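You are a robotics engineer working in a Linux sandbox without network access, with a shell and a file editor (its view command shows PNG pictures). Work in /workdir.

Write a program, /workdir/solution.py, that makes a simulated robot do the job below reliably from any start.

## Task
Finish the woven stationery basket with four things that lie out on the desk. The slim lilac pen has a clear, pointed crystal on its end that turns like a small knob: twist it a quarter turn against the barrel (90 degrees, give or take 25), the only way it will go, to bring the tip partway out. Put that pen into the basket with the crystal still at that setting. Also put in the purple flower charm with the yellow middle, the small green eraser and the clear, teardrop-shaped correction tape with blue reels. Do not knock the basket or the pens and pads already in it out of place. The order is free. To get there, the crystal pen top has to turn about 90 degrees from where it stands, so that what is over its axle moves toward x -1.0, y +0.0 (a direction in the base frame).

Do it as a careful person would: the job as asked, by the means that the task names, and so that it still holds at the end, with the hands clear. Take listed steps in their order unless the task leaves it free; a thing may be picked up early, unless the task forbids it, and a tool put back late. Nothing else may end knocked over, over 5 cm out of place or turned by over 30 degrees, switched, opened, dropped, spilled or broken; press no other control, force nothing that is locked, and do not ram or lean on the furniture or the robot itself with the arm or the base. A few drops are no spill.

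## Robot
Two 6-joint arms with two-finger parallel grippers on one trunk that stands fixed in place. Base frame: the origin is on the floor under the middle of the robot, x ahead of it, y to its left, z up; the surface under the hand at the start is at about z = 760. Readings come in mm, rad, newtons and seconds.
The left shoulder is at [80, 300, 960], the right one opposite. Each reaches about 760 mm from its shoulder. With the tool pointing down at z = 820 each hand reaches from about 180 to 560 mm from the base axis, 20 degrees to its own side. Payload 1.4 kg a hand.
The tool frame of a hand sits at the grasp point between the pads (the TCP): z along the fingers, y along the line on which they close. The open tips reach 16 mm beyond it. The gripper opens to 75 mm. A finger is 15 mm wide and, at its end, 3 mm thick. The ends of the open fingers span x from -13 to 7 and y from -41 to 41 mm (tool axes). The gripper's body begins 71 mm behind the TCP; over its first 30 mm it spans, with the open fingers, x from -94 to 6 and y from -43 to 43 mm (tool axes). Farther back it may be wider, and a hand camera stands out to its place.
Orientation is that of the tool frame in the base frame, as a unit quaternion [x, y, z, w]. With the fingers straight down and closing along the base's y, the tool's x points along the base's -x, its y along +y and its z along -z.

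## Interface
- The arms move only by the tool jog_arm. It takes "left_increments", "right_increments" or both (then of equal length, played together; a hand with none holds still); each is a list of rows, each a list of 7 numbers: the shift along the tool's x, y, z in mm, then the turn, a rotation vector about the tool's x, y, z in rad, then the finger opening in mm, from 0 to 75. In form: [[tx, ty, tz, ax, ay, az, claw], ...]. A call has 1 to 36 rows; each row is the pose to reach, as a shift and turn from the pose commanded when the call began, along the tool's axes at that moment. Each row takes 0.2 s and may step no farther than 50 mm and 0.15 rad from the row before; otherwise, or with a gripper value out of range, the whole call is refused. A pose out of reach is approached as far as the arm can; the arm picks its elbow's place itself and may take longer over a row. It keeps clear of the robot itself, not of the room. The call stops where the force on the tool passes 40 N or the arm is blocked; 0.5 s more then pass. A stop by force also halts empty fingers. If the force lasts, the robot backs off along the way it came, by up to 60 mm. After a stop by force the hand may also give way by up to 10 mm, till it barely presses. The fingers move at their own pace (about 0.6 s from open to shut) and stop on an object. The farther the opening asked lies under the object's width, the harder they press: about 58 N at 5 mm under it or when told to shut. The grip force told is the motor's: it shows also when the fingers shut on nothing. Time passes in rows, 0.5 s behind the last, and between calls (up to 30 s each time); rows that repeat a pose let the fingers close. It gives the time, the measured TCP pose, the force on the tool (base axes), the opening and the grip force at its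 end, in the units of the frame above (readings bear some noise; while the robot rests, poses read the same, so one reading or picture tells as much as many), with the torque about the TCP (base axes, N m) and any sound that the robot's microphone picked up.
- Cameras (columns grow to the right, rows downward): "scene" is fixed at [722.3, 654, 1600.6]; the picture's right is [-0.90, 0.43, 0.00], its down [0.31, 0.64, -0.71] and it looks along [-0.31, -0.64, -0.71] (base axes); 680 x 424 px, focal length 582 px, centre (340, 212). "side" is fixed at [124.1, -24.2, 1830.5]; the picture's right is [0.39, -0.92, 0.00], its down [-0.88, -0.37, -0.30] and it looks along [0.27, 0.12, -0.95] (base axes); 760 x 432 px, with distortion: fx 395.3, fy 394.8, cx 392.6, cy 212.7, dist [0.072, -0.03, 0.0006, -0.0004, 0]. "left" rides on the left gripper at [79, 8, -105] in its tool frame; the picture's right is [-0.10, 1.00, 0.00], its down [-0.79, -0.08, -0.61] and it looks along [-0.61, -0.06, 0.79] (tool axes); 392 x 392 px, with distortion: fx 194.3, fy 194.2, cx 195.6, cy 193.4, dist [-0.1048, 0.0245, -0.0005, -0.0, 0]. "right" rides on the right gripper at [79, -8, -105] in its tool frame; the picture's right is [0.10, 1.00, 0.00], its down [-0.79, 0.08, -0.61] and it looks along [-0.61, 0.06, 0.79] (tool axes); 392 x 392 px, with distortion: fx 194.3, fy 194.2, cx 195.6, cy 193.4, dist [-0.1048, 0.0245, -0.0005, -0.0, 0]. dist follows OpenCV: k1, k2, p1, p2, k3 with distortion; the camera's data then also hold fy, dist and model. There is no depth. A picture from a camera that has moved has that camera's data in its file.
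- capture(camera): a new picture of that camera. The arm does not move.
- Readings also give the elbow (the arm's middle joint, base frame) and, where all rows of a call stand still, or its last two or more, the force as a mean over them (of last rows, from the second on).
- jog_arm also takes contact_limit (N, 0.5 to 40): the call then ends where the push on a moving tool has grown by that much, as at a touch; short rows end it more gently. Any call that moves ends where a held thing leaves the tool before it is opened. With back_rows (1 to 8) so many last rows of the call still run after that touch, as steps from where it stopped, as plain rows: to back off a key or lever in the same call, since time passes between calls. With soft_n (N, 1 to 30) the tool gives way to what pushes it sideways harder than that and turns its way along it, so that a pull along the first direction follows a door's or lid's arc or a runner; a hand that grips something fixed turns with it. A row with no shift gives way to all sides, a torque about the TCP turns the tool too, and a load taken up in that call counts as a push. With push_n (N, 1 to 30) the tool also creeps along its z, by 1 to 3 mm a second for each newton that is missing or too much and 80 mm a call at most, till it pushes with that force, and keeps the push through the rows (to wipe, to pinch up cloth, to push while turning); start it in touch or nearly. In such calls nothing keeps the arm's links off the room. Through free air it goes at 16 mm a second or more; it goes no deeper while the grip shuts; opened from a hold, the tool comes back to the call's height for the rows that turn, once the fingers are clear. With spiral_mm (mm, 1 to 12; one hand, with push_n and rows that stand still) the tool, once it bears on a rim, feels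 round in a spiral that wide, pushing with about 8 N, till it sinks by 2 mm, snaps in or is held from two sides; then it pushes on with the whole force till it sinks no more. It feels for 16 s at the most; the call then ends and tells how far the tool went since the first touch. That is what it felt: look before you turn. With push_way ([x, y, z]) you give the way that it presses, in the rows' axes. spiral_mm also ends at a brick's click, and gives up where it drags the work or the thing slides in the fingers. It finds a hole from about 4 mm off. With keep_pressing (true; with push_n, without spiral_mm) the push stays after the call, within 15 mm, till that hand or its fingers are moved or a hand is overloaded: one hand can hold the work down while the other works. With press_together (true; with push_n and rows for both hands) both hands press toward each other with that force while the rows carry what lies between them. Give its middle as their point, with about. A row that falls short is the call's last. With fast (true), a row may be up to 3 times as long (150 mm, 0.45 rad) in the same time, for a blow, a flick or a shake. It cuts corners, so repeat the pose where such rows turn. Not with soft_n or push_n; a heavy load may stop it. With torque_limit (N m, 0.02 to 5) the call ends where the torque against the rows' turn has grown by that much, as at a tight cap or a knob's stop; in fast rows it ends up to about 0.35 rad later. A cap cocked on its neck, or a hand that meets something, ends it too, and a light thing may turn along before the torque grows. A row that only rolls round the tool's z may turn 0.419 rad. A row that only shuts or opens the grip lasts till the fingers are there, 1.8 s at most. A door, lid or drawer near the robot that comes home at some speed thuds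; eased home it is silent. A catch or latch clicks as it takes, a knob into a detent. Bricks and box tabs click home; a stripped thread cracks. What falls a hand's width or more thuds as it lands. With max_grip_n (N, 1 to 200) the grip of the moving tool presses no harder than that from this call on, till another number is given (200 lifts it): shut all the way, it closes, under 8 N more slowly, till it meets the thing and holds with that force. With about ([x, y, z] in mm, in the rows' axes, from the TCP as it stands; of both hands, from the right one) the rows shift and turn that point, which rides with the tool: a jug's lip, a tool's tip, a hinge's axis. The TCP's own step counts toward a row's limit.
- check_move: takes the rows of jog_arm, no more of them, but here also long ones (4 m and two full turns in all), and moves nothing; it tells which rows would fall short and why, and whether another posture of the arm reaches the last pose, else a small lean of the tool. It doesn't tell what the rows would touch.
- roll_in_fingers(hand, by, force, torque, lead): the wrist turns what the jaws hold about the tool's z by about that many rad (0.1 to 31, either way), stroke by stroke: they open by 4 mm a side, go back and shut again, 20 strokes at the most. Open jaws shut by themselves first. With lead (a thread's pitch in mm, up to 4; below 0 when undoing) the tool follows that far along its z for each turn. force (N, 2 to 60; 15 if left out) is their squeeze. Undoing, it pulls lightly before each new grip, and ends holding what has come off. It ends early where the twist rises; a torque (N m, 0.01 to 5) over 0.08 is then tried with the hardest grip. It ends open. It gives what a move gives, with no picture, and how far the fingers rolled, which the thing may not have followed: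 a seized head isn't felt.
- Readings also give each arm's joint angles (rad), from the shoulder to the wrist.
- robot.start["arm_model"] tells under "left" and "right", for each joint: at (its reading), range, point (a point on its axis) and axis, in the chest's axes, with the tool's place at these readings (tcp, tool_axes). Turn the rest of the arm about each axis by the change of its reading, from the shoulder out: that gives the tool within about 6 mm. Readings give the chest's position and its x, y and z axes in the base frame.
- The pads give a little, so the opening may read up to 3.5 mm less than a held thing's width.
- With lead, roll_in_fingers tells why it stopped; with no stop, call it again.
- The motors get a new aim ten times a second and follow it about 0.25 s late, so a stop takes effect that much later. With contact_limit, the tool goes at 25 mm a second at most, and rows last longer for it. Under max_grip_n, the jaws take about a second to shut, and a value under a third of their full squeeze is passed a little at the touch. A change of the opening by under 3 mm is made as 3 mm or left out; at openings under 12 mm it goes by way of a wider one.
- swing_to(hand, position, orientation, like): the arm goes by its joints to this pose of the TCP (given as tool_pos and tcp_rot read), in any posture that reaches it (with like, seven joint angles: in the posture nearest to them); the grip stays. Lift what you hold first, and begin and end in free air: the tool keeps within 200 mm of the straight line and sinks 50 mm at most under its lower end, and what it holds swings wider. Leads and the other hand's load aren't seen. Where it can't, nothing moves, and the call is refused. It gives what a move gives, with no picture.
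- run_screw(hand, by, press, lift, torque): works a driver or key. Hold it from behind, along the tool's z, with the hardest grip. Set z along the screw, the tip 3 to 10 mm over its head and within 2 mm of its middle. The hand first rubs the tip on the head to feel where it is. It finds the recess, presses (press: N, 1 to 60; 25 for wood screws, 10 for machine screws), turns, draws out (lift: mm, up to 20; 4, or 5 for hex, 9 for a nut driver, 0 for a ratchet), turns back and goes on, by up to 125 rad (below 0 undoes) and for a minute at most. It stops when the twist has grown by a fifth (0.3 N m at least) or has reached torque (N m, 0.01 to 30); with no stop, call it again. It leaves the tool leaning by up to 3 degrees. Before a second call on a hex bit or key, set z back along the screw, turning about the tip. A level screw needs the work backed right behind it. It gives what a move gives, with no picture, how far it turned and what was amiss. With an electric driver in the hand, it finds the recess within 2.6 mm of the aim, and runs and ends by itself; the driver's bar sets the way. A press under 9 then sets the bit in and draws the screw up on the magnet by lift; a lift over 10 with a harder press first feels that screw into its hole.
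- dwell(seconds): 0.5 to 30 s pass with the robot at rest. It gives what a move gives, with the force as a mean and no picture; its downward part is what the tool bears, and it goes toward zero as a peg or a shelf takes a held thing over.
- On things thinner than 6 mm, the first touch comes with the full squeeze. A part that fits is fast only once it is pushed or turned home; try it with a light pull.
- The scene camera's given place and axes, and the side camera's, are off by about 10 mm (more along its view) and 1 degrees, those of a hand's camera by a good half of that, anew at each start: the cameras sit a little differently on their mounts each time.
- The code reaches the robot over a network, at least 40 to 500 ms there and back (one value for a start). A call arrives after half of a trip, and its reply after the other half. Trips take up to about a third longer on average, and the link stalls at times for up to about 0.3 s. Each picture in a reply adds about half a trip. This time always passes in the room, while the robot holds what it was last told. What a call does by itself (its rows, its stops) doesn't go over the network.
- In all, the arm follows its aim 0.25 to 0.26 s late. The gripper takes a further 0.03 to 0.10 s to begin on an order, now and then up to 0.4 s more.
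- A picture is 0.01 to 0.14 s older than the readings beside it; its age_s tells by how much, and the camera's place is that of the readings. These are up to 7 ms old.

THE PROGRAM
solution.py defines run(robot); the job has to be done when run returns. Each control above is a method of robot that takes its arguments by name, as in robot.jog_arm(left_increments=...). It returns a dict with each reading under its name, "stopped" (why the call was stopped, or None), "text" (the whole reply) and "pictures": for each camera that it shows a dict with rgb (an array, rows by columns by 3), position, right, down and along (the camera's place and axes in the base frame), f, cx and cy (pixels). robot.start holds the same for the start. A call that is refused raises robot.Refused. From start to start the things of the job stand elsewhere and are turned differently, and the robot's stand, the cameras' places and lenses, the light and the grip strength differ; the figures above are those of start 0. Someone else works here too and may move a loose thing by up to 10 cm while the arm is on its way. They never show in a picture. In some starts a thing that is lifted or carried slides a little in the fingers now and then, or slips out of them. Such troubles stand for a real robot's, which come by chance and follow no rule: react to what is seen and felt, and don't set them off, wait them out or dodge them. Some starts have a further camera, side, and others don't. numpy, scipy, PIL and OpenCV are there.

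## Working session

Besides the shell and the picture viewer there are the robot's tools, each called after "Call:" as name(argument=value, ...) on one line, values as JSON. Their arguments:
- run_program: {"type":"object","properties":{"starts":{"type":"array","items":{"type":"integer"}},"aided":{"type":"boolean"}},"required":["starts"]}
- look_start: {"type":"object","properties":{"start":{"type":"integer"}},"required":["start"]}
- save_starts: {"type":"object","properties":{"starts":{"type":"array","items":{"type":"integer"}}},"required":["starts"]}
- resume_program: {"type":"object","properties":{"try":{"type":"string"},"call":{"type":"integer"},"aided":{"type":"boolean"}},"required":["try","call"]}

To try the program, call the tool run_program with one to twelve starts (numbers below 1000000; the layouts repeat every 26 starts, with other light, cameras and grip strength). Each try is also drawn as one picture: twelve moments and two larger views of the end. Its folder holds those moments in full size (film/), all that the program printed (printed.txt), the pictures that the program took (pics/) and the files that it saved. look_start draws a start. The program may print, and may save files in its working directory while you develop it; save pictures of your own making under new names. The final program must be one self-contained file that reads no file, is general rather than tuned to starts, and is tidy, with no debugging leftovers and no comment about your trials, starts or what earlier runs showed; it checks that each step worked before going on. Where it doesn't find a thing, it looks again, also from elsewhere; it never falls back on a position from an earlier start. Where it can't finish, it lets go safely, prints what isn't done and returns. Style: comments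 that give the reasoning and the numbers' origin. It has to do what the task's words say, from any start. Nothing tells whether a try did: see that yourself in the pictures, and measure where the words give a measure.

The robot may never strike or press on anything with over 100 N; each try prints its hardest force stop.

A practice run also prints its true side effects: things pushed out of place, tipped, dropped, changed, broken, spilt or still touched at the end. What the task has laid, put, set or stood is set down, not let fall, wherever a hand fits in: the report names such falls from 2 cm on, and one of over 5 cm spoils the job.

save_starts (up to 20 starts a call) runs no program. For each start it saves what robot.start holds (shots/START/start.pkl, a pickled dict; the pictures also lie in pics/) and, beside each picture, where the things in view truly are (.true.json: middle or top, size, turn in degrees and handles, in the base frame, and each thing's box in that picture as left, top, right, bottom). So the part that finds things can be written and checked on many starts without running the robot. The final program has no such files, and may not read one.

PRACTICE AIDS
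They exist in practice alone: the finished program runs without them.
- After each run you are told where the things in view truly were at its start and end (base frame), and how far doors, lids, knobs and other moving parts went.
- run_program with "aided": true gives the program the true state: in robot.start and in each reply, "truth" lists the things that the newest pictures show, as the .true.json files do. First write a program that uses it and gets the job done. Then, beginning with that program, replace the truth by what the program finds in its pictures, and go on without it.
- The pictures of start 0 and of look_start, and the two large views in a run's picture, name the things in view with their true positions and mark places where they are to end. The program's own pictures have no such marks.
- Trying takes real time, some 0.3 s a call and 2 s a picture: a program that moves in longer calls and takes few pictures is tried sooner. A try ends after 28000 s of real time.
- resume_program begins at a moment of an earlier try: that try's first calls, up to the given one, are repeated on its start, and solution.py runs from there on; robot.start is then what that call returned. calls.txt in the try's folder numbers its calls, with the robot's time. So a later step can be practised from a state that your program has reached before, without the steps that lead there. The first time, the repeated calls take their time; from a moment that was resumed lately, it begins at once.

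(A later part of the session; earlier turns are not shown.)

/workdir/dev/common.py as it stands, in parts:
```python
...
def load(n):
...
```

Call:
run_program(starts=[0,1,17,25], aided=true)

```text
start 0: the program ran to its end; ended at 488 s after 291 calls; force stops 0; side effects: none; picture: runs/015_start0/film.png
truly, at the start (base frame, mm): lilac crystal pen middle [330.0, -23.0, 764.0], turned 0.0 degrees; crystal pen top middle [331.0, -111.0, 766.0], turned to 0.0 degrees (shut 0.0, open 180.0); woven basket middle [683.0, 45.0, 809.0], turned -90.0 degrees; flower charm middle [303.0, 321.0, 766.0], turned -164.0 degrees; marbled eraser middle [233.0, 302.0, 765.0], turned -163.0 degrees; correction tape middle [397.0, -177.0, 766.0], turned -134.0 degrees; correction tape takeup reel middle [398.0, -179.0, 765.0], turned to 0.0 degrees (shut 0.0, open 360.0); correction tape supply reel middle [385.0, -166.0, 765.0], turned to 0.0 degrees (shut 0.0, open 360.0); floral pocket mirror middle [541.0, 205.0, 765.0], turned -130.0 degrees; order pad middle [585.0, 390.0, 764.0], turned -86.0 degrees; grey floral bag clip lever middle [570.0, 118.0, 781.0], turned to -0.0 degrees (shut 0.0, open 20.0); grey floral bag clip middle [572.0, 120.0, 775.0], turned -55.0 degrees; lemon print bag clip lever middle [577.0, 82.0, 781.0], turned to -0.0 degrees (shut 0.0, open 20.0); pink flower magnet middle [638.0, 148.0, 783.0], turned -90.0 degrees; lemon print bag clip middle [580.0, 83.0, 775.0], turned -69.0 degrees; cream note card middle [540.0, 540.0, 761.0], turned -90.0 degrees
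truly, at the end (base frame, mm): lilac crystal pen middle [692.0, 11.0, 787.0], turned -177.0 degrees; crystal pen top middle [689.0, 98.0, 785.0], turned to 93.6 degrees (shut 0.0, open 180.0); woven basket middle [683.0, 45.0, 809.0], turned -90.0 degrees; flower charm middle [646.0, 72.0, 776.0], turned -175.0 degrees; marbled eraser middle [611.0, 50.0, 784.0], turned -20.0 degrees; correction tape middle [646.0, 55.0, 788.0], turned -155.0 degrees; order pad middle [585.0, 390.0, 764.0], turned -86.0 degrees; cream note card middle [540.0, 540.0, 761.0], turned -90.0 degrees; floral pocket mirror middle [541.0, 205.0, 765.0], turned -130.0 degrees; blue card offcut middle [610.0, -570.0, 760.0], turned -28.0 degrees; green note card middle [640.0, 540.0, 761.0], turned -90.0 degrees; grey floral bag clip lever middle [564.0, 124.0, 781.0], turned to -0.0 degrees (shut 0.0, open 20.0); paper flower middle [590.0, 635.0, 760.0], turned -80.0 degrees; grey floral bag clip middle [566.0, 125.0, 775.0], turned -54.0 degrees; box lid middle [570.0, -710.0, 857.0], turned -90.0 degrees; gift box middle [570.0, -710.0, 808.0], turned -90.0 degrees
truly, parts that move: crystal pen top turns from 0 (shut) to 180 (open) degrees: 0 at the start, 0 to 93.6 on the way, 93.6 at the end; correction tape takeup reel turns from 0 (shut) to 360 (open) degrees: 0 at the start, 0 to 0 on the way, 0 at the end; correction tape supply reel turns from 0 (shut) to 360 (open) degrees: 0 at the start, 0 to 0 on the way, 0 at the end; grey floral bag clip lever turns from 0 (shut) to 20 (open) degrees: -0 at the start, -0 to -0 on the way, -0 at the end; lemon print bag clip lever turns from 0 (shut) to 20 (open) degrees: -0 at the start, -0 to -0 on the way, -0 at the end; label maker power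 key slides from 0 (shut) to 2 (open) mm: -0 at the start, -0 to -0 on the way, -0 at the end; biscuit clip lever turns from 0 (shut) to 16 (open) degrees: -0 at the start, -0 to -0 on the way, -0 at the end; ink pad lid turns from 0 (shut) to 178 (open) degrees: -0 at the start, -0 to -0 on the way, -0 at the end
ool [-4.7 -5.7 13.3] 
PLACED tape right planned 18 moved [ 2.  2. -6.] rel [-48.  24. -21.]
search eraser left 0.05 [240.  313.3 760. ]
look eraser 85 0.05 off [ -8.8 -10.5 101.6]
look eraser 22 0.04 off [ 0.2 -2.5 37.4]
touched [237.2 300.4 776.3] [ 2.4 -5.9 16.2]
gripped 24.5 [239.7 301.4 776.3]
lifted 24.5 [235.7 302.8 815.6] #153 true [235. 307. 804.] in tool [ 3.9  1.3 11.6] 
drop eraser left [-70.  15.   0.] 13 [-22.9  70.8  22.7  67.2   8.6 -93.2]
low [611.7  45.  813.5] [-0.  -1.2  1.4] #159 true [609.  47. 794.] in tool [ 1.3  9.9 17.1] 
touched [612.5  44.8 811.3] [ 3.6 -2.6 10.9] #160 true [610.  46. 792.] in tool [ 1.9  9.5 16.9] 
PLACED eraser left planned 13 moved [ 2.  3. -8.] rel [-72.   4. -25.]
search pen right 0.5 [337.2 -76.  760. ]
search pen right 0.06 [335.6 -43.1 760. ]
look pen 85 0.03 off [-22.7  -8.7 104.4]
look pen 22 0.05 off [-1.6 -3.5 38.4]
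look pen 22 0.06 off [-0.1  0.8 35.7]
touched [326.7 -55.8 778.8] [-7.5 -4.6 18.9]
gripped 6.2 [327.1 -56.6 778.7]
lifted 6.2 [323.1 -50.  799.5] #198 true [329. -17. 784.] in tool [32.7  7.1 15.7] 
presented left -1.0 grip 62.93314775564031 #203 true [341.  88. 821.] in tool [25.3  3.2 11.2] 
   residuals [0.5600988934573413, 1.7007378067747532, 1.4598561695972898]
pen at [3.3 8.5 2.7] [-0.6  1.9  0.8] vs true [-4.5  1.  -4.2]
   residuals [1.1265267064906934, 0.4295641552670431, 0.7179661297519393]
pen at [-2.9  3.  -0.6] [-1.   0.3 -0. ] vs true [-5.7  4.4 -2.1]
before (array([328.6,  45.4, 919.2]), array([-0.1, -0.4,  0.9]), -0.0)
closed 10.6 (array([328.7,  45.4, 919.3]), array([-0.1, -0.4,  0.9]), 0.2)
twisted 22 10.6 (array([329.8,  47.3, 918.2]), array([-0.1, -0.4,  0.9]), 22.5)
twisted 46 10.6 (array([330.8,  48.2, 918.2]), array([-0.1, -0.4,  0.9]), 46.6)
twisted 70 10.6 (array([330.8,  48.2, 918.2]), array([-0.1, -0.4,  0.9]), 70.2)
twisted 93 10.6 (array([330.8,  48.2, 917.2]), array([-0.1, -0.4,  0.9]), 93.6)
drop pen left [-10.   0.   0.] 12 [ -24.2   69.5   34.3   42.1   15.3 -111.2]
low [669.7  30.2 813.7] [ 0.4 -0.8  2.7] #248 true [675.  12. 790.] in tool [18.1 11.2 21.6] 
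touched [682.2  27.9 809.2] [15.7 -4.4 11. ] #250 true [689.  11. 788.] in tool [16.5 10.  20.2] 
PLACED pen left planned 12 moved [ 3.  0. -1.] rel [  9. -34. -22.]
MOVED [('grey floral bag clip lever', 8, 0), ('grey floral bag clip', 8, 1), ('lemon print bag clip lever', 13, 0), ('lemon print bag clip', 14, 21), ('teal highlighter', 6, 1), ('teal highlighter cap', 6, 1), ('floral washi tape', 2, -1)]

start 1: the program ran to its end; ended at 429 s after 256 calls; force stops 0; side effects: none; picture: runs/015_start1/film.png
truly, at the start (base frame, mm): lilac crystal pen middle [380.0, -123.0, 764.0], turned 0.0 degrees; crystal pen top middle [381.0, -211.0, 766.0], turned to 0.0 degrees (shut 0.0, open 180.0); woven basket middle [733.0, -55.0, 809.0], turned -90.0 degrees; flower charm middle [346.0, 139.0, 766.0], turned -50.0 degrees; marbled eraser middle [368.0, 222.0, 765.0], turned -150.0 degrees; correction tape middle [378.0, -339.0, 766.0], turned 71.0 degrees; correction tape takeup reel middle [376.0, -338.0, 765.0], turned to -0.0 degrees (shut 0.0, open 360.0); correction tape supply reel middle [394.0, -345.0, 765.0], turned to -0.0 degrees (shut 0.0, open 360.0); order pad middle [635.0, 290.0, 764.0], turned -86.0 degrees; cream note card middle [590.0, 440.0, 761.0], turned -90.0 degrees; floral pocket mirror middle [591.0, 105.0, 765.0], turned -130.0 degrees; long marker cap middle [621.0, -118.0, 775.0], turned 83.0 degrees; white pencil middle [675.0, -113.0, 774.0], turned 83.0 degrees; green note card middle [690.0, 440.0, 761.0], turned -90.0 degrees; black twin marker middle [686.0, -126.0, 775.0], turned 83.0 degrees; paper flower middle [640.0, 535.0, 760.0], turned -80.0 degrees
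truly, at the end (base frame, mm): lilac crystal pen middle [690.0, -70.0, 792.0], turned 20.0 degrees; crystal pen top middle [724.0, -151.0, 784.0], turned to 90.4 degrees (shut 0.0, open 180.0); woven basket middle [727.0, -55.0, 809.0], turned -89.0 degrees; flower charm middle [731.0, -22.0, 776.0], turned 75.0 degrees; marbled eraser middle [702.0, -53.0, 791.0], turned -22.0 degrees; correction tape middle [702.0, -15.0, 785.0], turned 3.0 degrees; cream note card middle [590.0, 440.0, 761.0], turned -90.0 degrees; order pad middle [635.0, 290.0, 764.0], turned -86.0 degrees; ink pad lid middle [584.0, 630.0, 775.0], turned to -0.0 degrees (shut 0.0, open 178.0); paper flower middle [640.0, 535.0, 760.0], turned -80.0 degrees; ink pad middle [584.0, 630.0, 767.0], turned -90.0 degrees; green note card middle [690.0, 440.0, 761.0], turned -90.0 degrees; long marker cap middle [616.0, -119.0, 775.0], turned 84.0 degrees; floral pocket mirror middle [591.0, 105.0, 765.0], turned -130.0 degrees
truly, parts that move: crystal pen top turns from 0 (shut) to 180 (open) degrees: 0 at the start, 0 to 90.4 on the way, 90.4 at the end; correction tape takeup reel turns from 0 (shut) to 360 (open) degrees: -0 at the start, -0 to -0 on the way, 0 at the end; correction tape supply reel turns from 0 (shut) to 360 (open) degrees: -0 at the start, -0 to -0 on the way, 0 at the end; ink pad lid turns from 0 (shut) to 178 (open) degrees: -0 at the start, -0 to -0 on the way, -0 at the end; grey floral bag clip lever turns from 0 (shut) to 20 (open) degrees: -0 at the start, -0 to -0 on the way, -0 at the end; lemon print bag clip lever turns from 0 (shut) to 20 (open) degrees: -0 at the start, -0 to -0 on the way, -0 at the end; floral pen button slides from 0 (shut) to 5 (open)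 mm: -0 at the start, -0 to -0 on the way, -0 at the end; rainbow pocket notebook cover turns from 0 (shut) to 175 (open) degrees: -0 at the start, -0 to -0 on the way, -0 at the end
354.3 220.6 807.2] #125 true [357. 218. 796.] in tool [-4.   0.6 11.1] 
drop eraser left [-50.  15.   0.] 43 [-27.4  75.8  21.9  34.    8.6 -87.6]
low [681.6 -43.3 841.6] [-0.4  0.3  0.2] #132 true [689. -45. 835.] in tool [-0.4  0.3 10.1] 
touched [691.5 -49.1 797.6] [ 11.8  -6.7 -30. ] #135 true [699. -51. 793.] in tool [-0.5 -0.8  8.9] 
PLACED eraser left planned 43 moved [-1. -2. -3.] rel [-29.   1. -19.]
search pen right 1.63 [ 385.5 -205.5  760. ]
search pen right 0.05 [ 385.1 -146.7  760. ]
look pen 85 0.0 off [ -7.    1.9 103.8]
look pen 22 0.02 off [-1.9  0.7 37.6]
touched [ 382.4 -125.6  777. ] [15.7  3.3 17. ]
gripped 6.3 [ 386.4 -124.2  776.7]
lifted 6.3 [ 380.8 -127.3  805.2] #164 true [ 383. -125.  792.] in tool [-2.5 -2.  13.2] 
presented right 1.0 grip 38.99209598295268 #169 true [394. -81. 842.] in tool [-4.2  3.4  8.5] 
   residuals [1.6633955392941464, 0.8079121881016754, 1.213754473106331]
pen at [ 2.3 -8.4 -6.7] [ 0.8 -1.5  0.8] vs true [ 2.1 -0.2  1.3]
   residuals [2.5651768138167004, 0.6302798381428836, 3.157832378739513]
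pen at [1.7 0.7 1.6] [-0.5 -0.2  0. ] vs true [ 2.1  1.9 -1.5]
before (array([379.5, -39.2, 937.1]), array([-0.1,  0.4,  0.9]), -0.0)
closed 10.8 (array([380.6, -39.2, 937.1]), array([-0.1,  0.4,  0.9]), -0.0)
twisted 22 10.8 (array([379.6, -40.5, 941.3]), array([-0.1,  0.4,  0.9]), 20.6)
twisted 46 10.8 (array([379.7, -40.6, 942.3]), array([-0.1,  0.4,  0.9]), 43.9)
twisted 69 10.8 (array([380.8, -39.4, 942.3]), array([-0.1,  0.4,  0.9]), 67.2)
twisted 92 10.8 (array([380.8, -39.2, 939.2]), array([-0.1,  0.4,  0.9]), 90.2)
drop pen right [-60. -15.   0.] 20 [ 22.6  71.7  25.2  50.4   4.9 -87.5]
low [676.1 -75.2 824.1] [1.  1.  4.6] #212 true [680. -71. 809.] in tool [-0.9  4.2 15.6] 
touched [686.7 -72.4 807.9] [14.3  4.9  1.1] #215 true [692. -68. 795.] in tool [-0.9  2.6 14.4] 
PLACED pen right planned 20 moved [-3. -2. -3.] rel [-37. -15. -17.]
MOVED [('woven basket', 6, 1), ('long marker cap', 5, 1), ('white pencil', 5, 1), ('black twin marker', 5, 1), ('beaded pen', 5, 1), ('flower sticky note pad', 4, 1), ('teal highlighter', 7, 2), ('grey floral bag clip lever', 9, 0), ('grey floral bag clip', 9, 0), ('pink flower magnet', 6, 4), ('yellow flower magnet', 5, 4), ('lemon print bag clip lever', 11, 0), ('lemon print bag clip', 11, 2), ('floral click pen', 3, 1), ('giant paper clip', 5, 2), ('mint sticky note pad', 6, 5), ('floral pen button', 3, 0), ('teal highlighter cap', 5, 2), ('floral washi tape', 2, 0)]

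start 17: the program ran to its end; ended at 512 s after 269 calls; force stops 0; side effects: flower charm was let fall 3 cm into its place; picture: runs/015_start17/film.png
truly, at the start (base frame, mm): lilac crystal pen middle [380.0, -123.0, 764.0], turned 0.0 degrees; crystal pen top middle [381.0, -211.0, 766.0], turned to 0.0 degrees (shut 0.0, open 180.0); woven basket middle [733.0, -55.0, 809.0], turned -90.0 degrees; flower charm middle [355.0, 181.0, 766.0], turned -50.0 degrees; marbled eraser middle [502.0, 289.0, 765.0], turned -82.0 degrees; correction tape middle [531.0, -329.0, 766.0], turned 94.0 degrees; correction tape takeup reel middle [529.0, -329.0, 765.0], turned to -0.0 degrees (shut 0.0, open 360.0); correction tape supply reel middle [548.0, -328.0, 765.0], turned to -0.0 degrees (shut 0.0, open 360.0); order pad middle [635.0, 290.0, 764.0], turned -86.0 degrees; cream note card middle [590.0, 440.0, 761.0], turned -90.0 degrees; floral pocket mirror middle [591.0, 105.0, 765.0], turned -130.0 degrees; long marker cap middle [621.0, -118.0, 775.0], turned 83.0 degrees; green note card middle [690.0, 440.0, 761.0], turned -90.0 degrees; white pencil middle [675.0, -113.0, 774.0], turned 83.0 degrees; black twin marker middle [686.0, -126.0, 775.0], turned 83.0 degrees; paper flower middle [640.0, 535.0, 760.0], turned -80.0 degrees
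truly, at the end (base frame, mm): lilac crystal pen middle [684.0, -87.0, 786.0], turned -157.0 degrees; crystal pen top middle [715.0, -169.0, 783.0], turned to 85.1 degrees (shut 0.0, open 180.0); woven basket middle [733.0, -55.0, 809.0], turned -90.0 degrees; flower charm middle [730.0, -97.0, 783.0], turned 104.0 degrees; marbled eraser middle [743.0, -27.0, 774.0], turned 168.0 degrees; correction tape middle [684.0, -31.0, 780.0], turned 54.0 degrees; cream note card middle [590.0, 440.0, 761.0], turned -90.0 degrees; order pad middle [635.0, 290.0, 764.0], turned -86.0 degrees; green note card middle [690.0, 440.0, 761.0], turned -90.0 degrees; floral pocket mirror middle [591.0, 105.0, 765.0], turned -130.0 degrees; long marker cap middle [621.0, -118.0, 775.0], turned 83.0 degrees
truly, parts that move: crystal pen top turns from 0 (shut) to 180 (open) degrees: 0 at the start, 0 to 94.5 on the way, 85.1 at the end; correction tape takeup reel turns from 0 (shut) to 360 (open) degrees: -0 at the start, -0 to -0 on the way, -0 at the end; correction tape supply reel turns from 0 (shut) to 360 (open) degrees: -0 at the start, -0 to 0.4 on the way, 0.4 at the end; ink pad lid turns from 0 (shut) to 178 (open) degrees: -0 at the start, -0 to -0 on the way, -0 at the end; grey floral bag clip lever turns from 0 (shut) to 20 (open) degrees: -0 at the start, -0 to -0 on the way, -0 at the end; lemon print bag clip lever turns from 0 (shut) to 20 (open) degrees: -0 at the start, -0 to -0 on the way, -0 at the end; tie-dye memo pad cover turns from 0 (shut) to 190 (open) degrees: -0 at the start, -0 to -0 on the way, -0 at the end; tomato gift tag turns from -40 (shut) to 40 (open) degrees: -0 at the start, -0 to -0 on the way, -0 at the end
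 -33. 795.] in tool [ 1.6 -2.8 12. ] 
PLACED tape right planned 19 moved [  8.   4. -16.] rel [-27.  27. -30.]
search eraser left 0.06 [501.7 309.7 760. ]
look eraser 85 0.04 off [ -1.3 -18.6 105. ]
look eraser 22 0.07 off [ 5.6 -2.6 37.4]
look eraser 22 0.05 off [-2.3  0.1 36.3]
touched [509.9 286.4 774.7] [ 6.4  2.2 14.5]
gripped 24.6 [508.7 291.8 774. ]
lifted 24.6 [501.9 291.2 795.7] #134 true [495. 292. 785.] in tool [ 6.5  2.  10.8] 
drop eraser left [-40.  45.   0.] 53 [-28.   76.   21.9  29.7 -10.1  87.7]
low [702.  -28.6 853. ] [-1.7 -3.   1.6] #141 true [718. -12. 823.] in tool [ 26.6 -19.5  18.6] 
touched [715.5 -34.9 822.5] [ 13.8 -10.3 -14.9] #144 true [734. -19. 795.] in tool [ 26.6 -18.6  17.3] 
PLACED eraser left planned 53 moved [  9.  -7. -24.] rel [ 11.  28. -35.]
search pen right 1.19 [ 360.5 -201.8  760. ]
search pen right 0.09 [ 370.  -154.3  760. ]
look pen 85 0.06 off [-11.  -13.9 105.3]
look pen 22 0.05 off [-1.1  1.1 37.1]
touched [ 386.1 -123.9  778.1] [17.7  3.5 18.1]
gripped 6.2 [ 389.1 -123.1  777.8]
lifted 6.2 [ 385.1 -126.9  805.6] #174 true [ 382. -126.  791.] in tool [-1.2  3.  14.6] 
presented right 1.0 grip 40.00067963426092 #180 true [406. -85. 840.] in tool [-7.1  4.3  5.4] 
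   residuals [4.021450958792188, 0.35603625047526155, 4.236707071904908]
pen at [ 13.3 -29.7   3.6] [-0.8 -0.  -0.1] vs true [-19.   -4.8   0.5]
   residuals [2.88152907587633, 1.5514688899380626, 1.6542553543389542]
pen at [-2.9  2.8  2.4] [ 0.4  0.6 -0.2] vs true [-16.   -6.5  -3.6]
before (array([402.1, -42.1, 937.3]), array([-0. ,  0.4,  0.9]), -0.0)
closed 10.9 (array([402. , -42.1, 937.2]), array([-0.1,  0.4,  0.9]), 0.1)
twisted 22 10.9 (array([402.1, -42.6, 942.5]), array([-0. ,  0.4,  0.9]), 23.0)
twisted 46 10.9 (array([402.2, -42.6, 943.5]), array([-0. ,  0.4,  0.9]), 46.9)
twisted 69 10.9 (array([403.3, -42.6, 944.5]), array([-0. ,  0.4,  0.9]), 70.8)
twisted 93 10.9 (array([403.3, -42.4, 942.4]), array([-0. ,  0.4,  0.9]), 94.4)
drop pen right [-70. -15.   0.] 22 [ 19.1  71.6  23.6  54.1  12.8 -90.5]
low [678.6 -91.  824.8] [2.1 1.5 3.5] #225 true [678. -89. 810.] in tool [ 0.7  7.9 12.7] 
touched [691.5 -87.8 800.1] [17.7  5.7 -8.6] #228 true [692. -85. 786.] in tool [-0.   7.2 12.4] 
PLACED pen right planned 22 moved [-7. -2.  0.] rel [-49. -32. -23.]
MOVED [('lemon print bag clip', 3, 1), ('teal highlighter', 4, 1), ('giant paper clip', 3, 3), ('floral click pen', 4, -1), ('teal highlighter cap', 4, 1), ('floral pen button', 5, 0)]

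start 25: the program ran to its end; ended at 536 s after 353 calls; force stops 0; side effects: none; picture: runs/015_start25/film.png
truly, at the start (base frame, mm): lilac crystal pen middle [330.0, -73.0, 764.0], turned 0.0 degrees; crystal pen top middle [331.0, -161.0, 766.0], turned to 0.0 degrees (shut 0.0, open 180.0); woven basket middle [683.0, -5.0, 809.0], turned -90.0 degrees; flower charm middle [382.0, 51.0, 766.0], turned -18.0 degrees; marbled eraser middle [527.0, 236.0, 765.0], turned 106.0 degrees; correction tape middle [278.0, -331.0, 766.0], turned 152.0 degrees; correction tape supply reel middle [285.0, -316.0, 765.0], turned to -0.0 degrees (shut 0.0, open 360.0); correction tape takeup reel middle [276.0, -333.0, 765.0], turned to 0.0 degrees (shut 0.0, open 360.0); order pad middle [585.0, 340.0, 764.0], turned -86.0 degrees; floral pocket mirror middle [541.0, 155.0, 765.0], turned -130.0 degrees; cream note card middle [540.0, 490.0, 761.0], turned -90.0 degrees; long marker cap middle [571.0, -68.0, 775.0], turned 83.0 degrees; grey floral bag clip lever middle [570.0, 68.0, 781.0], turned to -0.0 degrees (shut 0.0, open 20.0); grey floral bag clip middle [572.0, 70.0, 775.0], turned -55.0 degrees; empty tape core middle [700.0, -300.0, 767.0], turned -90.0 degrees; green note card middle [640.0, 490.0, 761.0], turned -90.0 degrees
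truly, at the end (base frame, mm): lilac crystal pen middle [703.0, -13.0, 776.0], turned 15.0 degrees; crystal pen top middle [682.0, 72.0, 784.0], turned to 102.2 degrees (shut 0.0, open 180.0); woven basket middle [683.0, -5.0, 809.0], turned -90.0 degrees; flower charm middle [660.0, 16.0, 776.0], turned 21.0 degrees; marbled eraser middle [627.0, 12.0, 782.0], turned 123.0 degrees; correction tape middle [638.0, 64.0, 790.0], turned 11.0 degrees; cream note card middle [540.0, 490.0, 761.0], turned -90.0 degrees; order pad middle [585.0, 340.0, 764.0], turned -86.0 degrees; paper flower middle [590.0, 585.0, 760.0], turned -80.0 degrees; green note card middle [640.0, 490.0, 761.0], turned -90.0 degrees; floral pocket mirror middle [541.0, 155.0, 765.0], turned -130.0 degrees; ink pad lid middle [534.0, 680.0, 775.0], turned to -0.0 degrees (shut 0.0, open 178.0); ink pad middle [534.0, 680.0, 767.0], turned -90.0 degrees; blue card offcut middle [610.0, -620.0, 760.0], turned -28.0 degrees; empty tape core middle [700.0, -300.0, 767.0], turned -90.0 degrees; label maker power key middle [737.0, -442.0, 801.0], slid to -0.0 (shut 0.0, open 2.0)
truly, parts that move: crystal pen top turns from 0 (shut) to 180 (open) degrees: 0 at the start, 0 to 102.2 on the way, 102.2 at the end; correction tape supply reel turns from 0 (shut) to 360 (open) degrees: -0 at the start, -0 to -0 on the way, 0 at the end; correction tape takeup reel turns from 0 (shut) to 360 (open) degrees: 0 at the start, 0 to 0 on the way, -0 at the end; grey floral bag clip lever turns from 0 (shut) to 20 (open) degrees: -0 at the start, -0 to -0 on the way, -0 at the end; ink pad lid turns from 0 (shut) to 178 (open) degrees: -0 at the start, -0 to -0 on the way, -0 at the end; lemon print bag clip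 lever turns from 0 (shut) to 20 (open) degrees: -0 at the start, -0 to -0 on the way, -0 at the end; biscuit clip lever turns from 0 (shut) to 16 (open) degrees: -0 at the start, -0 to -0 on the way, -0 at the end; floral pen button slides from 0 (shut) to 5 (open) mm: -0 at the start, -0 to -0 on the way, -0 at the end
ff [-19.1   0.7 105.4]
look eraser 22 0.05 off [-2.5 -0.9 36.6]
touched [521.6 235.8 776.7] [ 0.1  0.1 16.7]
gripped 24.8 [520.2 238.5 776.2]
lifted 24.8 [512.7 239.3 795.7] #221 true [517. 241. 784.] in tool [-4.9 -0.1 11.6] 
drop eraser left [-70.  15.   0.] 15 [-23.5  71.9  22.6  56.5  -1.1 -58.1]
low [614.6  14.  818.5] [ 1.2 -1.4  5. ] #228 true [619.  14. 815.] in tool [-2.5 -0.5  5. ] 
touched [620.3  11.  788. ] [  9.7  -5.6 -13.5] #230 true [626.  11. 786.] in tool [-3.8 -1.6  4.4] 
PLACED eraser left planned 15 moved [ 1.  2. -4.] rel [-56.  17. -27.]
search pen right 0.24 [ 335.2 -104.3  760. ]
search pen right 0.05 [333.1 -84.2 760. ]
look pen 85 0.01 off [ -0.3   6.2 103.6]
look pen 22 0.01 off [-0.2  1.3 38.7]
touched [328.4 -66.2 775.9] [19.3  2.7 15.9]
gripped 6.2 [329.7 -65.8 775.8]
lifted 6.2 [325.9 -70.5 804.4] #262 true [330. -77. 792.] in tool [ 6.2 -4.2 12.5] 
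presented right 1.0 grip 34.04150727502966 #266 true [342. -76. 841.] in tool [-2.9  3.7 13.2] 
   residuals [0.07331960630867158, 0.07331960630879955]
pen at [ 12.7   2.9 -26.4] [ 0.7  1.2 -0.5] vs true [ 4.7  7.  10.8]
   residuals [0.4691424193436502, 0.8425086981057598, 0.5452518647556448]
pen at [ 1.4 -1.4  3.3] [0.7 0.  0.1] vs true [1.9 8.1 8.5]
before (array([329.9, -25.9, 932.5]), array([-0.1,  0.5,  0.9]), -0.0)
closed 10.2 (array([330.9, -25.9, 932.5]), array([-0.1,  0.5,  0.9]), -0.0)
twisted 22 10.2 (array([328.7, -26. , 934.6]), array([-0.1,  0.5,  0.9]), 21.3)
twisted 46 10.2 (array([328.8, -26.1, 935.6]), array([-0.1,  0.5,  0.9]), 44.5)
twisted 69 10.2 (array([329.9, -26.1, 936.7]), array([-0.1,  0.5,  0.9]), 67.5)
twisted 93 10.2 (array([331. , -26.1, 935.6]), array([-0.1,  0.5,  0.9]), 91.0)
drop pen right [ 10. -15.   0.] 13 [21.9 77.  22.1 40.2 -5.4 96.3]
low [691.5 -15.5 812.9] [-0.   0.4  1.4] #309 true [700. -19. 794.] in tool [-5.4 -7.1 19. ] 
touched [703.8  -8.5 795.5] [15.2  8.5 -2.6] #312 true [713. -11. 779.] in tool [-5.1 -6.  17.4] 
PLACED pen right planned 13 moved [-10.  -2.  -3.] rel [ 20.  -8. -33.]
MOVED [('grey floral bag clip lever', 4, 0), ('grey floral bag clip', 3, -4), ('pink flower magnet', 7, 2), ('yellow flower magnet', 8, 2), ('lemon print bag clip lever', 15, 0), ('mint sticky note pad', 8, 2), ('lemon print bag clip', 15, 5), ('floral click pen', 6, -2), ('teal highlighter', 12, 0), ('giant paper clip', 2, 0), ('teal highlighter cap', 12, 0), ('floral pen button', 8, 0), ('magenta washi tape', 3, -1), ('floral washi tape', 2, 3)]
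```

```bash
cd /workdir; cat > dev/t26.py <<'E'
import pickle,glob,numpy as np,os,sys
np.set_printoptions(precision=1,suppress=True,linewidth=200)
for d in sys.argv[1:]:
    L=pickle.load(open('runs/'+d+'/log.pkl','rb'))
    idx=[i for i,l in enumerate(L) if 'twist' in l[3]]
    print(d)
    for i in range(idx[-1]+1,len(L)):
        n,kw,r,tag=L[i]
        if 'place' not in tag: break
        s=kw.get('hand') or kw.get('camera') or ('left' if 'left_increments' in kw else 'right')
        T={t['name']:t for t in r.get('truth',[])}
        c=T.get('crystal pen top');b=T.get('lilac crystal pen')
        print(i,n,tag.split('place')[1][:22].ljust(22),np.array(r[s+'_tool_pos']),np.array(r[s+'_force']),r[s+'_grip_width'],c and (c['now'],c['centre']),b and (b['centre'],b['yaw']))
E
python dev/t26.py 015_start17 015_start25 015_start1 015_start0
```

```text
015_start17
220 swing_to >travel>sync           [403.3 -87.7 849. ] [ 5.6 -0.5 -1.7] 6.2 (94.5, [403.0, -50.0, 920.0]) ([407.0, -86.0, 840.0], -167.0)
221 jog_arm >travel>follow>send    [510.  -89.2 956.5] [-2.2 -1.1 -3.7] 6.2 (94.5, [437.0, -99.0, 918.0]) ([517.0, -85.0, 952.0], -61.0)
222 jog_arm >travel>follow>send    [686.1 -90.6 908.3] [-6.  -1.2 -1.4] 6.2 (94.5, [722.0, -166.0, 876.0]) ([687.0, -87.0, 893.0], 15.0)
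223 jog_arm >settle>follow>send    [688.3 -89.2 903.8] [-14.5  -4.7  -0.9] 6.2 (94.5, [725.0, -165.0, 872.0]) ([689.0, -87.0, 889.0], 16.0)
224 capture >look>picture          [688.3 -89.2 903.8] [-14.5  -4.7  -0.9] 6.2 (94.5, [725.0, -165.0, 872.0]) ([689.0, -86.0, 889.0], 16.0)
225 jog_arm >follow>send           [678.6 -91.  824.8] [1.7 0.3 2. ] 6.2 (94.5, [712.0, -168.0, 792.0]) ([678.0, -89.0, 810.0], 16.0)
226 jog_arm >touch_down>stay>send  [686.4 -89.3 809. ] [-14.   -4.3   2.7] 6.2 (84.8, [719.0, -167.0, 784.0]) ([686.0, -87.0, 795.0], 17.0)
227 jog_arm >touch_down>stay>send  [689.7 -88.3 801.5] [-3.1 -0.8  3.7] 6.2 (85.1, [720.0, -167.0, 783.0]) ([690.0, -85.0, 787.0], 18.0)
228 jog_arm >touch_down>stay>send  [691.5 -87.8 800.1] [-3.9 -1.2  5. ] 6.2 (85.1, [720.0, -167.0, 783.0]) ([692.0, -85.0, 786.0], 18.0)
229 swing_to >sync                  [692.1 -89.  802. ] [-1.6 -0.3 -0.1] 6.2 (85.1, [720.0, -168.0, 783.0]) ([691.0, -85.0, 786.0], 18.0)
230 jog_arm >release>grip>stay>sen [690.7 -88.2 799.8] [ 4.1  0.  -1.5] 18.3 (85.1, [720.0, -167.0, 784.0]) ([691.0, -85.0, 786.0], 18.0)
231 jog_arm >shift>slide>follow>se [676.4 -99.8 844.7] [ 8.2  2.4 -0.5] 18.3 (85.1, [715.0, -169.0, 783.0]) ([684.0, -87.0, 786.0], -157.0)
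232 jog_arm >follow>send           [681.6 -99.  923.7] [ 2.2  0.4 -1. ] 18.3 (85.1, [715.0, -169.0, 783.0]) ([684.0, -87.0, 786.0], -157.0)
233 swing_to >park>travel>sync      [681.2 -98.6 921.5] [-2.6 -1.1 -0.4] 18.3 (85.1, [715.0, -169.0, 783.0]) ([684.0, -87.0, 786.0], -157.0)
234 jog_arm >park>travel>follow>se [ 333.7 -399.   938.5] [ 0.4  0.5 -0.9] 18.3 (85.1, [715.0, -169.0, 783.0]) ([684.0, -87.0, 786.0], -157.0)
015_start25
304 swing_to >travel>sync           [341.1 -86.8 848.8] [ 2.6 -0.2 -1.6] 6.2 (91.1, [333.0, -35.0, 916.0]) ([343.0, -77.0, 840.0], -164.0)
305 jog_arm >travel>follow>send    [703.6 -13.1 903.3] [-9.4 -4.2 -0.6] 6.2 (91.1, [695.0, 69.0, 884.0]) ([714.0, -16.0, 884.0], -167.0)
306 jog_arm >settle>follow>send    [705.4 -10.4 902.5] [-9.2 -3.  -0.8] 6.2 (91.1, [697.0, 72.0, 884.0]) ([716.0, -14.0, 883.0], -167.0)
307 jog_arm >settle>follow>send    [704.7 -11.3 900.4] [3.2 1.5 0.5] 6.2 (91.1, [696.0, 71.0, 881.0]) ([715.0, -15.0, 881.0], -167.0)
308 capture >look>picture          [704.7 -11.3 900.4] [3.2 1.5 0.5] 6.2 (91.1, [696.0, 71.0, 881.0]) ([715.0, -15.0, 881.0], -167.0)
309 jog_arm >follow>send           [691.5 -15.5 812.9] [-7.5 -2.7  1.7] 6.2 (91.1, [681.0, 66.0, 792.0]) ([700.0, -19.0, 794.0], -167.0)
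310 jog_arm >touch_down>stay>send  [698.8 -11.  799.4] [-5.7 -1.5  3.6] 6.2 (101.5, [688.0, 71.0, 783.0]) ([708.0, -14.0, 782.0], -168.0)
311 jog_arm >touch_down>stay>send  [702.1  -9.6 795.9] [-5.3 -1.9  4.5] 6.2 (102.1, [689.0, 72.0, 783.0]) ([711.0, -12.0, 779.0], -168.0)
312 jog_arm >touch_down>stay>send  [703.8  -8.5 795.5] [-8.3 -3.2  5.4] 6.2 (102.2, [691.0, 73.0, 783.0]) ([713.0, -11.0, 779.0], -168.0)
313 swing_to >sync                  [705.2  -8.6 798.2] [ 4.1  1.8 -0.4] 6.2 (102.2, [691.0, 74.0, 784.0]) ([713.0, -11.0, 779.0], -168.0)
314 jog_arm >release>grip>stay>sen [706.6  -7.2 801.1] [ 3.9  1.  -0.3] 18.3 (102.2, [690.0, 74.0, 784.0]) ([713.0, -10.0, 777.0], -169.0)
315 jog_arm >shift>slide>follow>se [677.4 -17.2 833.2] [ 7.6  2.6 -1.1] 18.3 (102.2, [682.0, 72.0, 784.0]) ([703.0, -13.0, 776.0], 15.0)
316 jog_arm >follow>send           [687.2 -13.1 916.7] [ 3.3  0.3 -1.8] 18.3 (102.2, [682.0, 72.0, 784.0]) ([703.0, -13.0, 776.0], 15.0)
317 swing_to >park>travel>sync      [687.2 -13.6 913.9] [1.7 0.4 0.6] 18.3 (102.2, [682.0, 72.0, 784.0]) ([703.0, -13.0, 776.0], 15.0)
318 jog_arm >park>travel>follow>se [ 333.2 -399.4  938.3] [ 3.5 -0.9  0.9] 18.3 (102.2, [682.0, 72.0, 784.0]) ([703.0, -13.0, 776.0], 15.0)
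015_start1
206 swing_to >travel>sync           [392.5 -88.  847.9] [ 2.7 -0.1 -0.9] 6.3 (90.2, [383.0, -47.0, 919.0]) ([395.0, -83.0, 840.0], -164.0)
207 jog_arm >travel>follow>send    [508.  -83.3 950.2] [-5.  -1.  -2.4] 6.3 (90.2, [440.0, -98.0, 904.0]) ([516.0, -79.0, 942.0], -58.0)
208 jog_arm >travel>follow>send    [684.9 -72.5 906.9] [-8.4 -3.4 -0.7] 6.3 (90.2, [727.0, -147.0, 886.0]) ([691.0, -68.0, 892.0], 21.0)
209 jog_arm >settle>follow>send    [687.8 -71.5 901. ] [-0.9 -0.5  0.4] 6.3 (90.2, [730.0, -146.0, 880.0]) ([694.0, -67.0, 886.0], 21.0)
210 jog_arm >settle>follow>send    [687.1 -71.6 902.3] [-3.1 -1.7  0.5] 6.3 (90.2, [730.0, -146.0, 882.0]) ([693.0, -67.0, 887.0], 22.0)
211 capture >look>picture          [687.1 -71.6 902.3] [-3.1 -1.7  0.5] 6.3 (90.2, [730.0, -146.0, 882.0]) ([693.0, -67.0, 887.0], 22.0)
212 jog_arm >follow>send           [676.1 -75.2 824.1] [2.5 0.8 0.9] 6.3 (90.2, [717.0, -150.0, 803.0]) ([680.0, -71.0, 809.0], 22.0)
213 jog_arm >touch_down>stay>send  [683.  -73.9 811.7] [1.7 1.1 3.4] 6.3 (90.2, [724.0, -150.0, 795.0]) ([688.0, -70.0, 798.0], 23.0)
214 jog_arm >touch_down>stay>send  [686.1 -72.7 807.9] [-2.4 -1.2  4.3] 6.3 (90.4, [726.0, -149.0, 794.0]) ([692.0, -68.0, 795.0], 23.0)
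215 jog_arm >touch_down>stay>send  [686.7 -72.4 807.9] [-3.8 -1.5  4.8] 6.3 (90.4, [727.0, -149.0, 793.0]) ([692.0, -68.0, 795.0], 23.0)
216 swing_to >sync                  [687.9 -72.8 809.7] [0.7 0.9 0.3] 6.3 (90.4, [727.0, -149.0, 794.0]) ([693.0, -68.0, 795.0], 23.0)
217 jog_arm >release>grip>stay>sen [687.1 -73.1 811.3] [-6.5 -3.5  1. ] 18.3 (90.4, [724.0, -151.0, 784.0]) ([690.0, -70.0, 792.0], 20.0)
218 jog_arm >shift>slide>follow>se [669.9 -82.7 852.1] [ 7.3  3.4 -1.6] 18.3 (90.4, [724.0, -151.0, 784.0]) ([690.0, -70.0, 792.0], 20.0)
219 jog_arm >follow>send           [675.1 -79.4 931.8] [10.2  5.6  1. ] 18.3 (90.4, [724.0, -151.0, 784.0]) ([690.0, -70.0, 792.0], 20.0)
220 swing_to >park>travel>sync      [674.1 -79.2 930. ] [-5.9 -1.8 -1.8] 18.3 (90.4, [724.0, -151.0, 784.0]) ([690.0, -70.0, 792.0], 20.0)
221 jog_arm >park>travel>follow>se [ 335.  -399.4  939.1] [ 4.4 -0.9  0.8] 18.3 (90.4, [724.0, -151.0, 784.0]) ([690.0, -70.0, 792.0], 20.0)
015_start0
243 swing_to >travel>sync           [338.5  89.2 848.4] [-1.2 -0.5  1. ] 6.2 (93.6, [332.0, 55.0, 901.0]) ([343.0, 91.0, 822.0], -15.0)
244 jog_arm >travel>follow>send    [514.9  54.3 910.9] [-3.8  1.6  0.1] 6.2 (93.6, [578.0, 58.0, 921.0]) ([498.0, 54.0, 885.0], 80.0)
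245 jog_arm >travel>follow>send    [680.8  27.2 899.8] [-10.2   5.9  -1.4] 6.2 (93.6, [688.0, 95.0, 879.0]) ([688.0, 8.0, 878.0], 180.0)
246 jog_arm >settle>follow>send    [681.7  25.  897.3] [ 1.6 -1.1  0.4] 6.2 (93.6, [688.0, 94.0, 876.0]) ([689.0, 6.0, 874.0], 179.0)
247 capture >look>picture          [681.7  25.  897.3] [ 1.6 -1.1  0.4] 6.2 (93.6, [688.0, 94.0, 876.0]) ([689.0, 6.0, 874.0], 179.0)
248 jog_arm >follow>send           [669.7  30.2 813.7] [ 3.4 -2.6  1.2] 6.2 (93.6, [674.0, 100.0, 797.0]) ([675.0, 12.0, 790.0], 178.0)
249 jog_arm >touch_down>stay>send  [676.2  27.8 810.6] [-5.7  2.8  3.8] 6.2 (93.6, [681.0, 97.0, 794.0]) ([682.0, 10.0, 789.0], 178.0)
250 jog_arm >touch_down>stay>send  [682.2  27.9 809.2] [-3.5  1.8  4.1] 6.2 (93.6, [687.0, 98.0, 793.0]) ([689.0, 11.0, 788.0], 179.0)
251 swing_to >sync                  [682.8  29.  811.4] [-6.8  3.2  0.5] 6.2 (93.6, [687.0, 98.0, 793.0]) ([689.0, 11.0, 788.0], 179.0)
252 jog_arm >release>grip>stay>sen [686.8  28.4 815.4] [0.9 0.  0.8] 18.2 (93.6, [690.0, 99.0, 785.0]) ([694.0, 11.0, 787.0], -177.0)
253 jog_arm >shift>slide>follow>se [659.4  28.  851.3] [ 6.  -2.5 -1. ] 18.2 (93.6, [689.0, 98.0, 785.0]) ([692.0, 11.0, 787.0], -177.0)
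254 jog_arm >follow>send           [665.3  26.2 933.5] [ 6.1 -2.5 -0.2] 18.2 (93.6, [689.0, 98.0, 785.0]) ([692.0, 11.0, 787.0], -177.0)
255 swing_to >park>travel>sync      [665.7  27.5 932.8] [ 4.3 -1.6  1.3] 18.2 (93.6, [689.0, 98.0, 785.0]) ([692.0, 11.0, 787.0], -177.0)
256 jog_arm >park>travel>follow>se [334.8 399.9 937.8] [2.8 1.1 0.6] 18.2 (93.6, [689.0, 98.0, 785.0]) ([692.0, 11.0, 787.0], -177.0)
```

View /workdir/runs/015_start25/film.png

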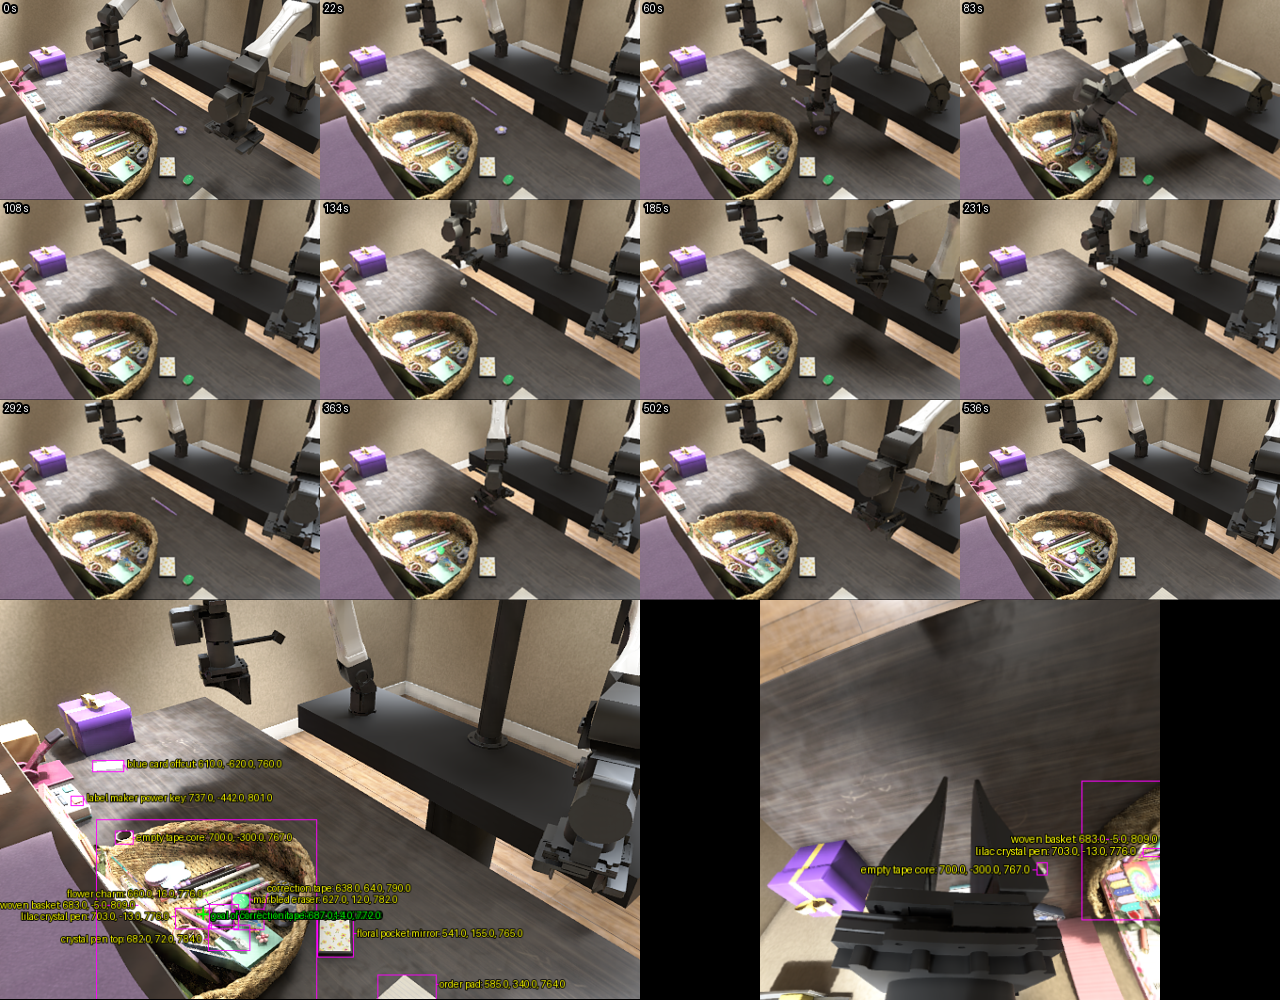

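```bash
cd /workdir; for s in 25 17 1 0; do echo == $s; grep -i "search\|Trouble\|PLACED\|basket \[\|left out" runs/015_start$s/printed.txt | cut -c1-170; done
```

```text
== 25
basket [685.   -0.5 828. ] [array([686. , -10.5, 828. ]), array([683. ,   7.5, 828. ]), array([686. ,   1.5, 828. ])] true [683.  -5. 809.]
search charm left 0.04 [365.4  58.3 760. ]
PLACED charm left planned 20 moved [  6.   0. -15.] rel [-34.  19. -29.]
search tape right 0.16 [ 291.8 -322.3  760. ]
Trouble: the tape is not where it was seen.
search tape right 0.15 [ 291.1 -322.9  760. ]
search tape right 0.26 [ 291.9 -314.1  760. ]
search tape right 0.11 [ 289.8 -323.2  760. ]
search tape right 0.01 [ 289.9 -316.1  760. ]
search tape right 0.11 [ 288.2 -309.5  760. ]
search tape right 0.01 [ 282.8 -303.4  760. ]
PLACED tape right planned 16 moved [ 4.  1. -7.] rel [-41.  54. -24.]
search eraser left 0.11 [501.1 232.9 760. ]
PLACED eraser left planned 15 moved [ 1.  2. -4.] rel [-56.  17. -27.]
search pen right 0.24 [ 335.2 -104.3  760. ]
search pen right 0.05 [333.1 -84.2 760. ]
PLACED pen right planned 13 moved [-10.  -2.  -3.] rel [ 20.  -8. -33.]
== 17
basket [747.8 -74.8 828. ] [array([738.5, -79.5, 828. ]), array([764., -87., 828.]), array([740.8, -57.8, 828. ])] true [733. -55. 809.]
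search charm left 0.81 [353.  224.7 760. ]
search charm left 0.04 [361.1 191.2 760. ]
PLACED charm left planned 59 moved [ 18. -10. -26.] rel [ -2. -41. -27.]
search tape right 0.1 [ 535.6 -321.5  760. ]
PLACED tape right planned 19 moved [  8.   4. -16.] rel [-27.  27. -30.]
search eraser left 0.06 [501.7 309.7 760. ]
PLACED eraser left planned 53 moved [  9.  -7. -24.] rel [ 11.  28. -35.]
search pen right 1.19 [ 360.5 -201.8  760. ]
search pen right 0.09 [ 370.  -154.3  760. ]
PLACED pen right planned 22 moved [-7. -2.  0.] rel [-49. -32. -23.]
== 1
basket [737.  -59.5 828. ] [array([744.5, -70.5, 828. ]), array([732.5, -46.5, 828. ]), array([734. , -61.5, 828. ])] true [733. -55. 809.]
search charm left 0.04 [346.2 132.7 760. ]
PLACED charm right planned 25 moved [ 12.  -3. -14.] rel [-16.  24. -33.]
search tape right 0.09 [ 395.  -352.4  760. ]
PLACED tape right planned 19 moved [ 0.  0. -4.] rel [-34.  31. -22.]
search eraser left 0.05 [373.2 215.9 760. ]
PLACED eraser left planned 43 moved [-1. -2. -3.] rel [-29.   1. -19.]
search pen right 1.63 [ 385.5 -205.5  760. ]
search pen right 0.05 [ 385.1 -146.7  760. ]
PLACED pen right planned 20 moved [-3. -2. -3.] rel [-37. -15. -17.]
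== 0
basket [682.5  32.5 828. ] [array([668. ,  22.5, 828. ]), array([692. ,  40.5, 828. ]), array([687.5,  34.5, 828. ])] true [683.  45. 809.]
search charm left 0.06 [312.8 328.  760. ]
PLACED charm left planned 17 moved [  6.  -6. -10.] rel [-38.  25. -33.]
search tape right 0.13 [ 404.2 -198.2  760. ]
PLACED tape right planned 18 moved [ 2.  2. -6.] rel [-48.  24. -21.]
search eraser left 0.05 [240.  313.3 760. ]
PLACED eraser left planned 13 moved [ 2.  3. -8.] rel [-72.   4. -25.]
search pen right 0.5 [337.2 -76.  760. ]
search pen right 0.06 [335.6 -43.1 760. ]
PLACED pen left planned 12 moved [ 3.  0. -1.] rel [  9. -34. -22.]
```

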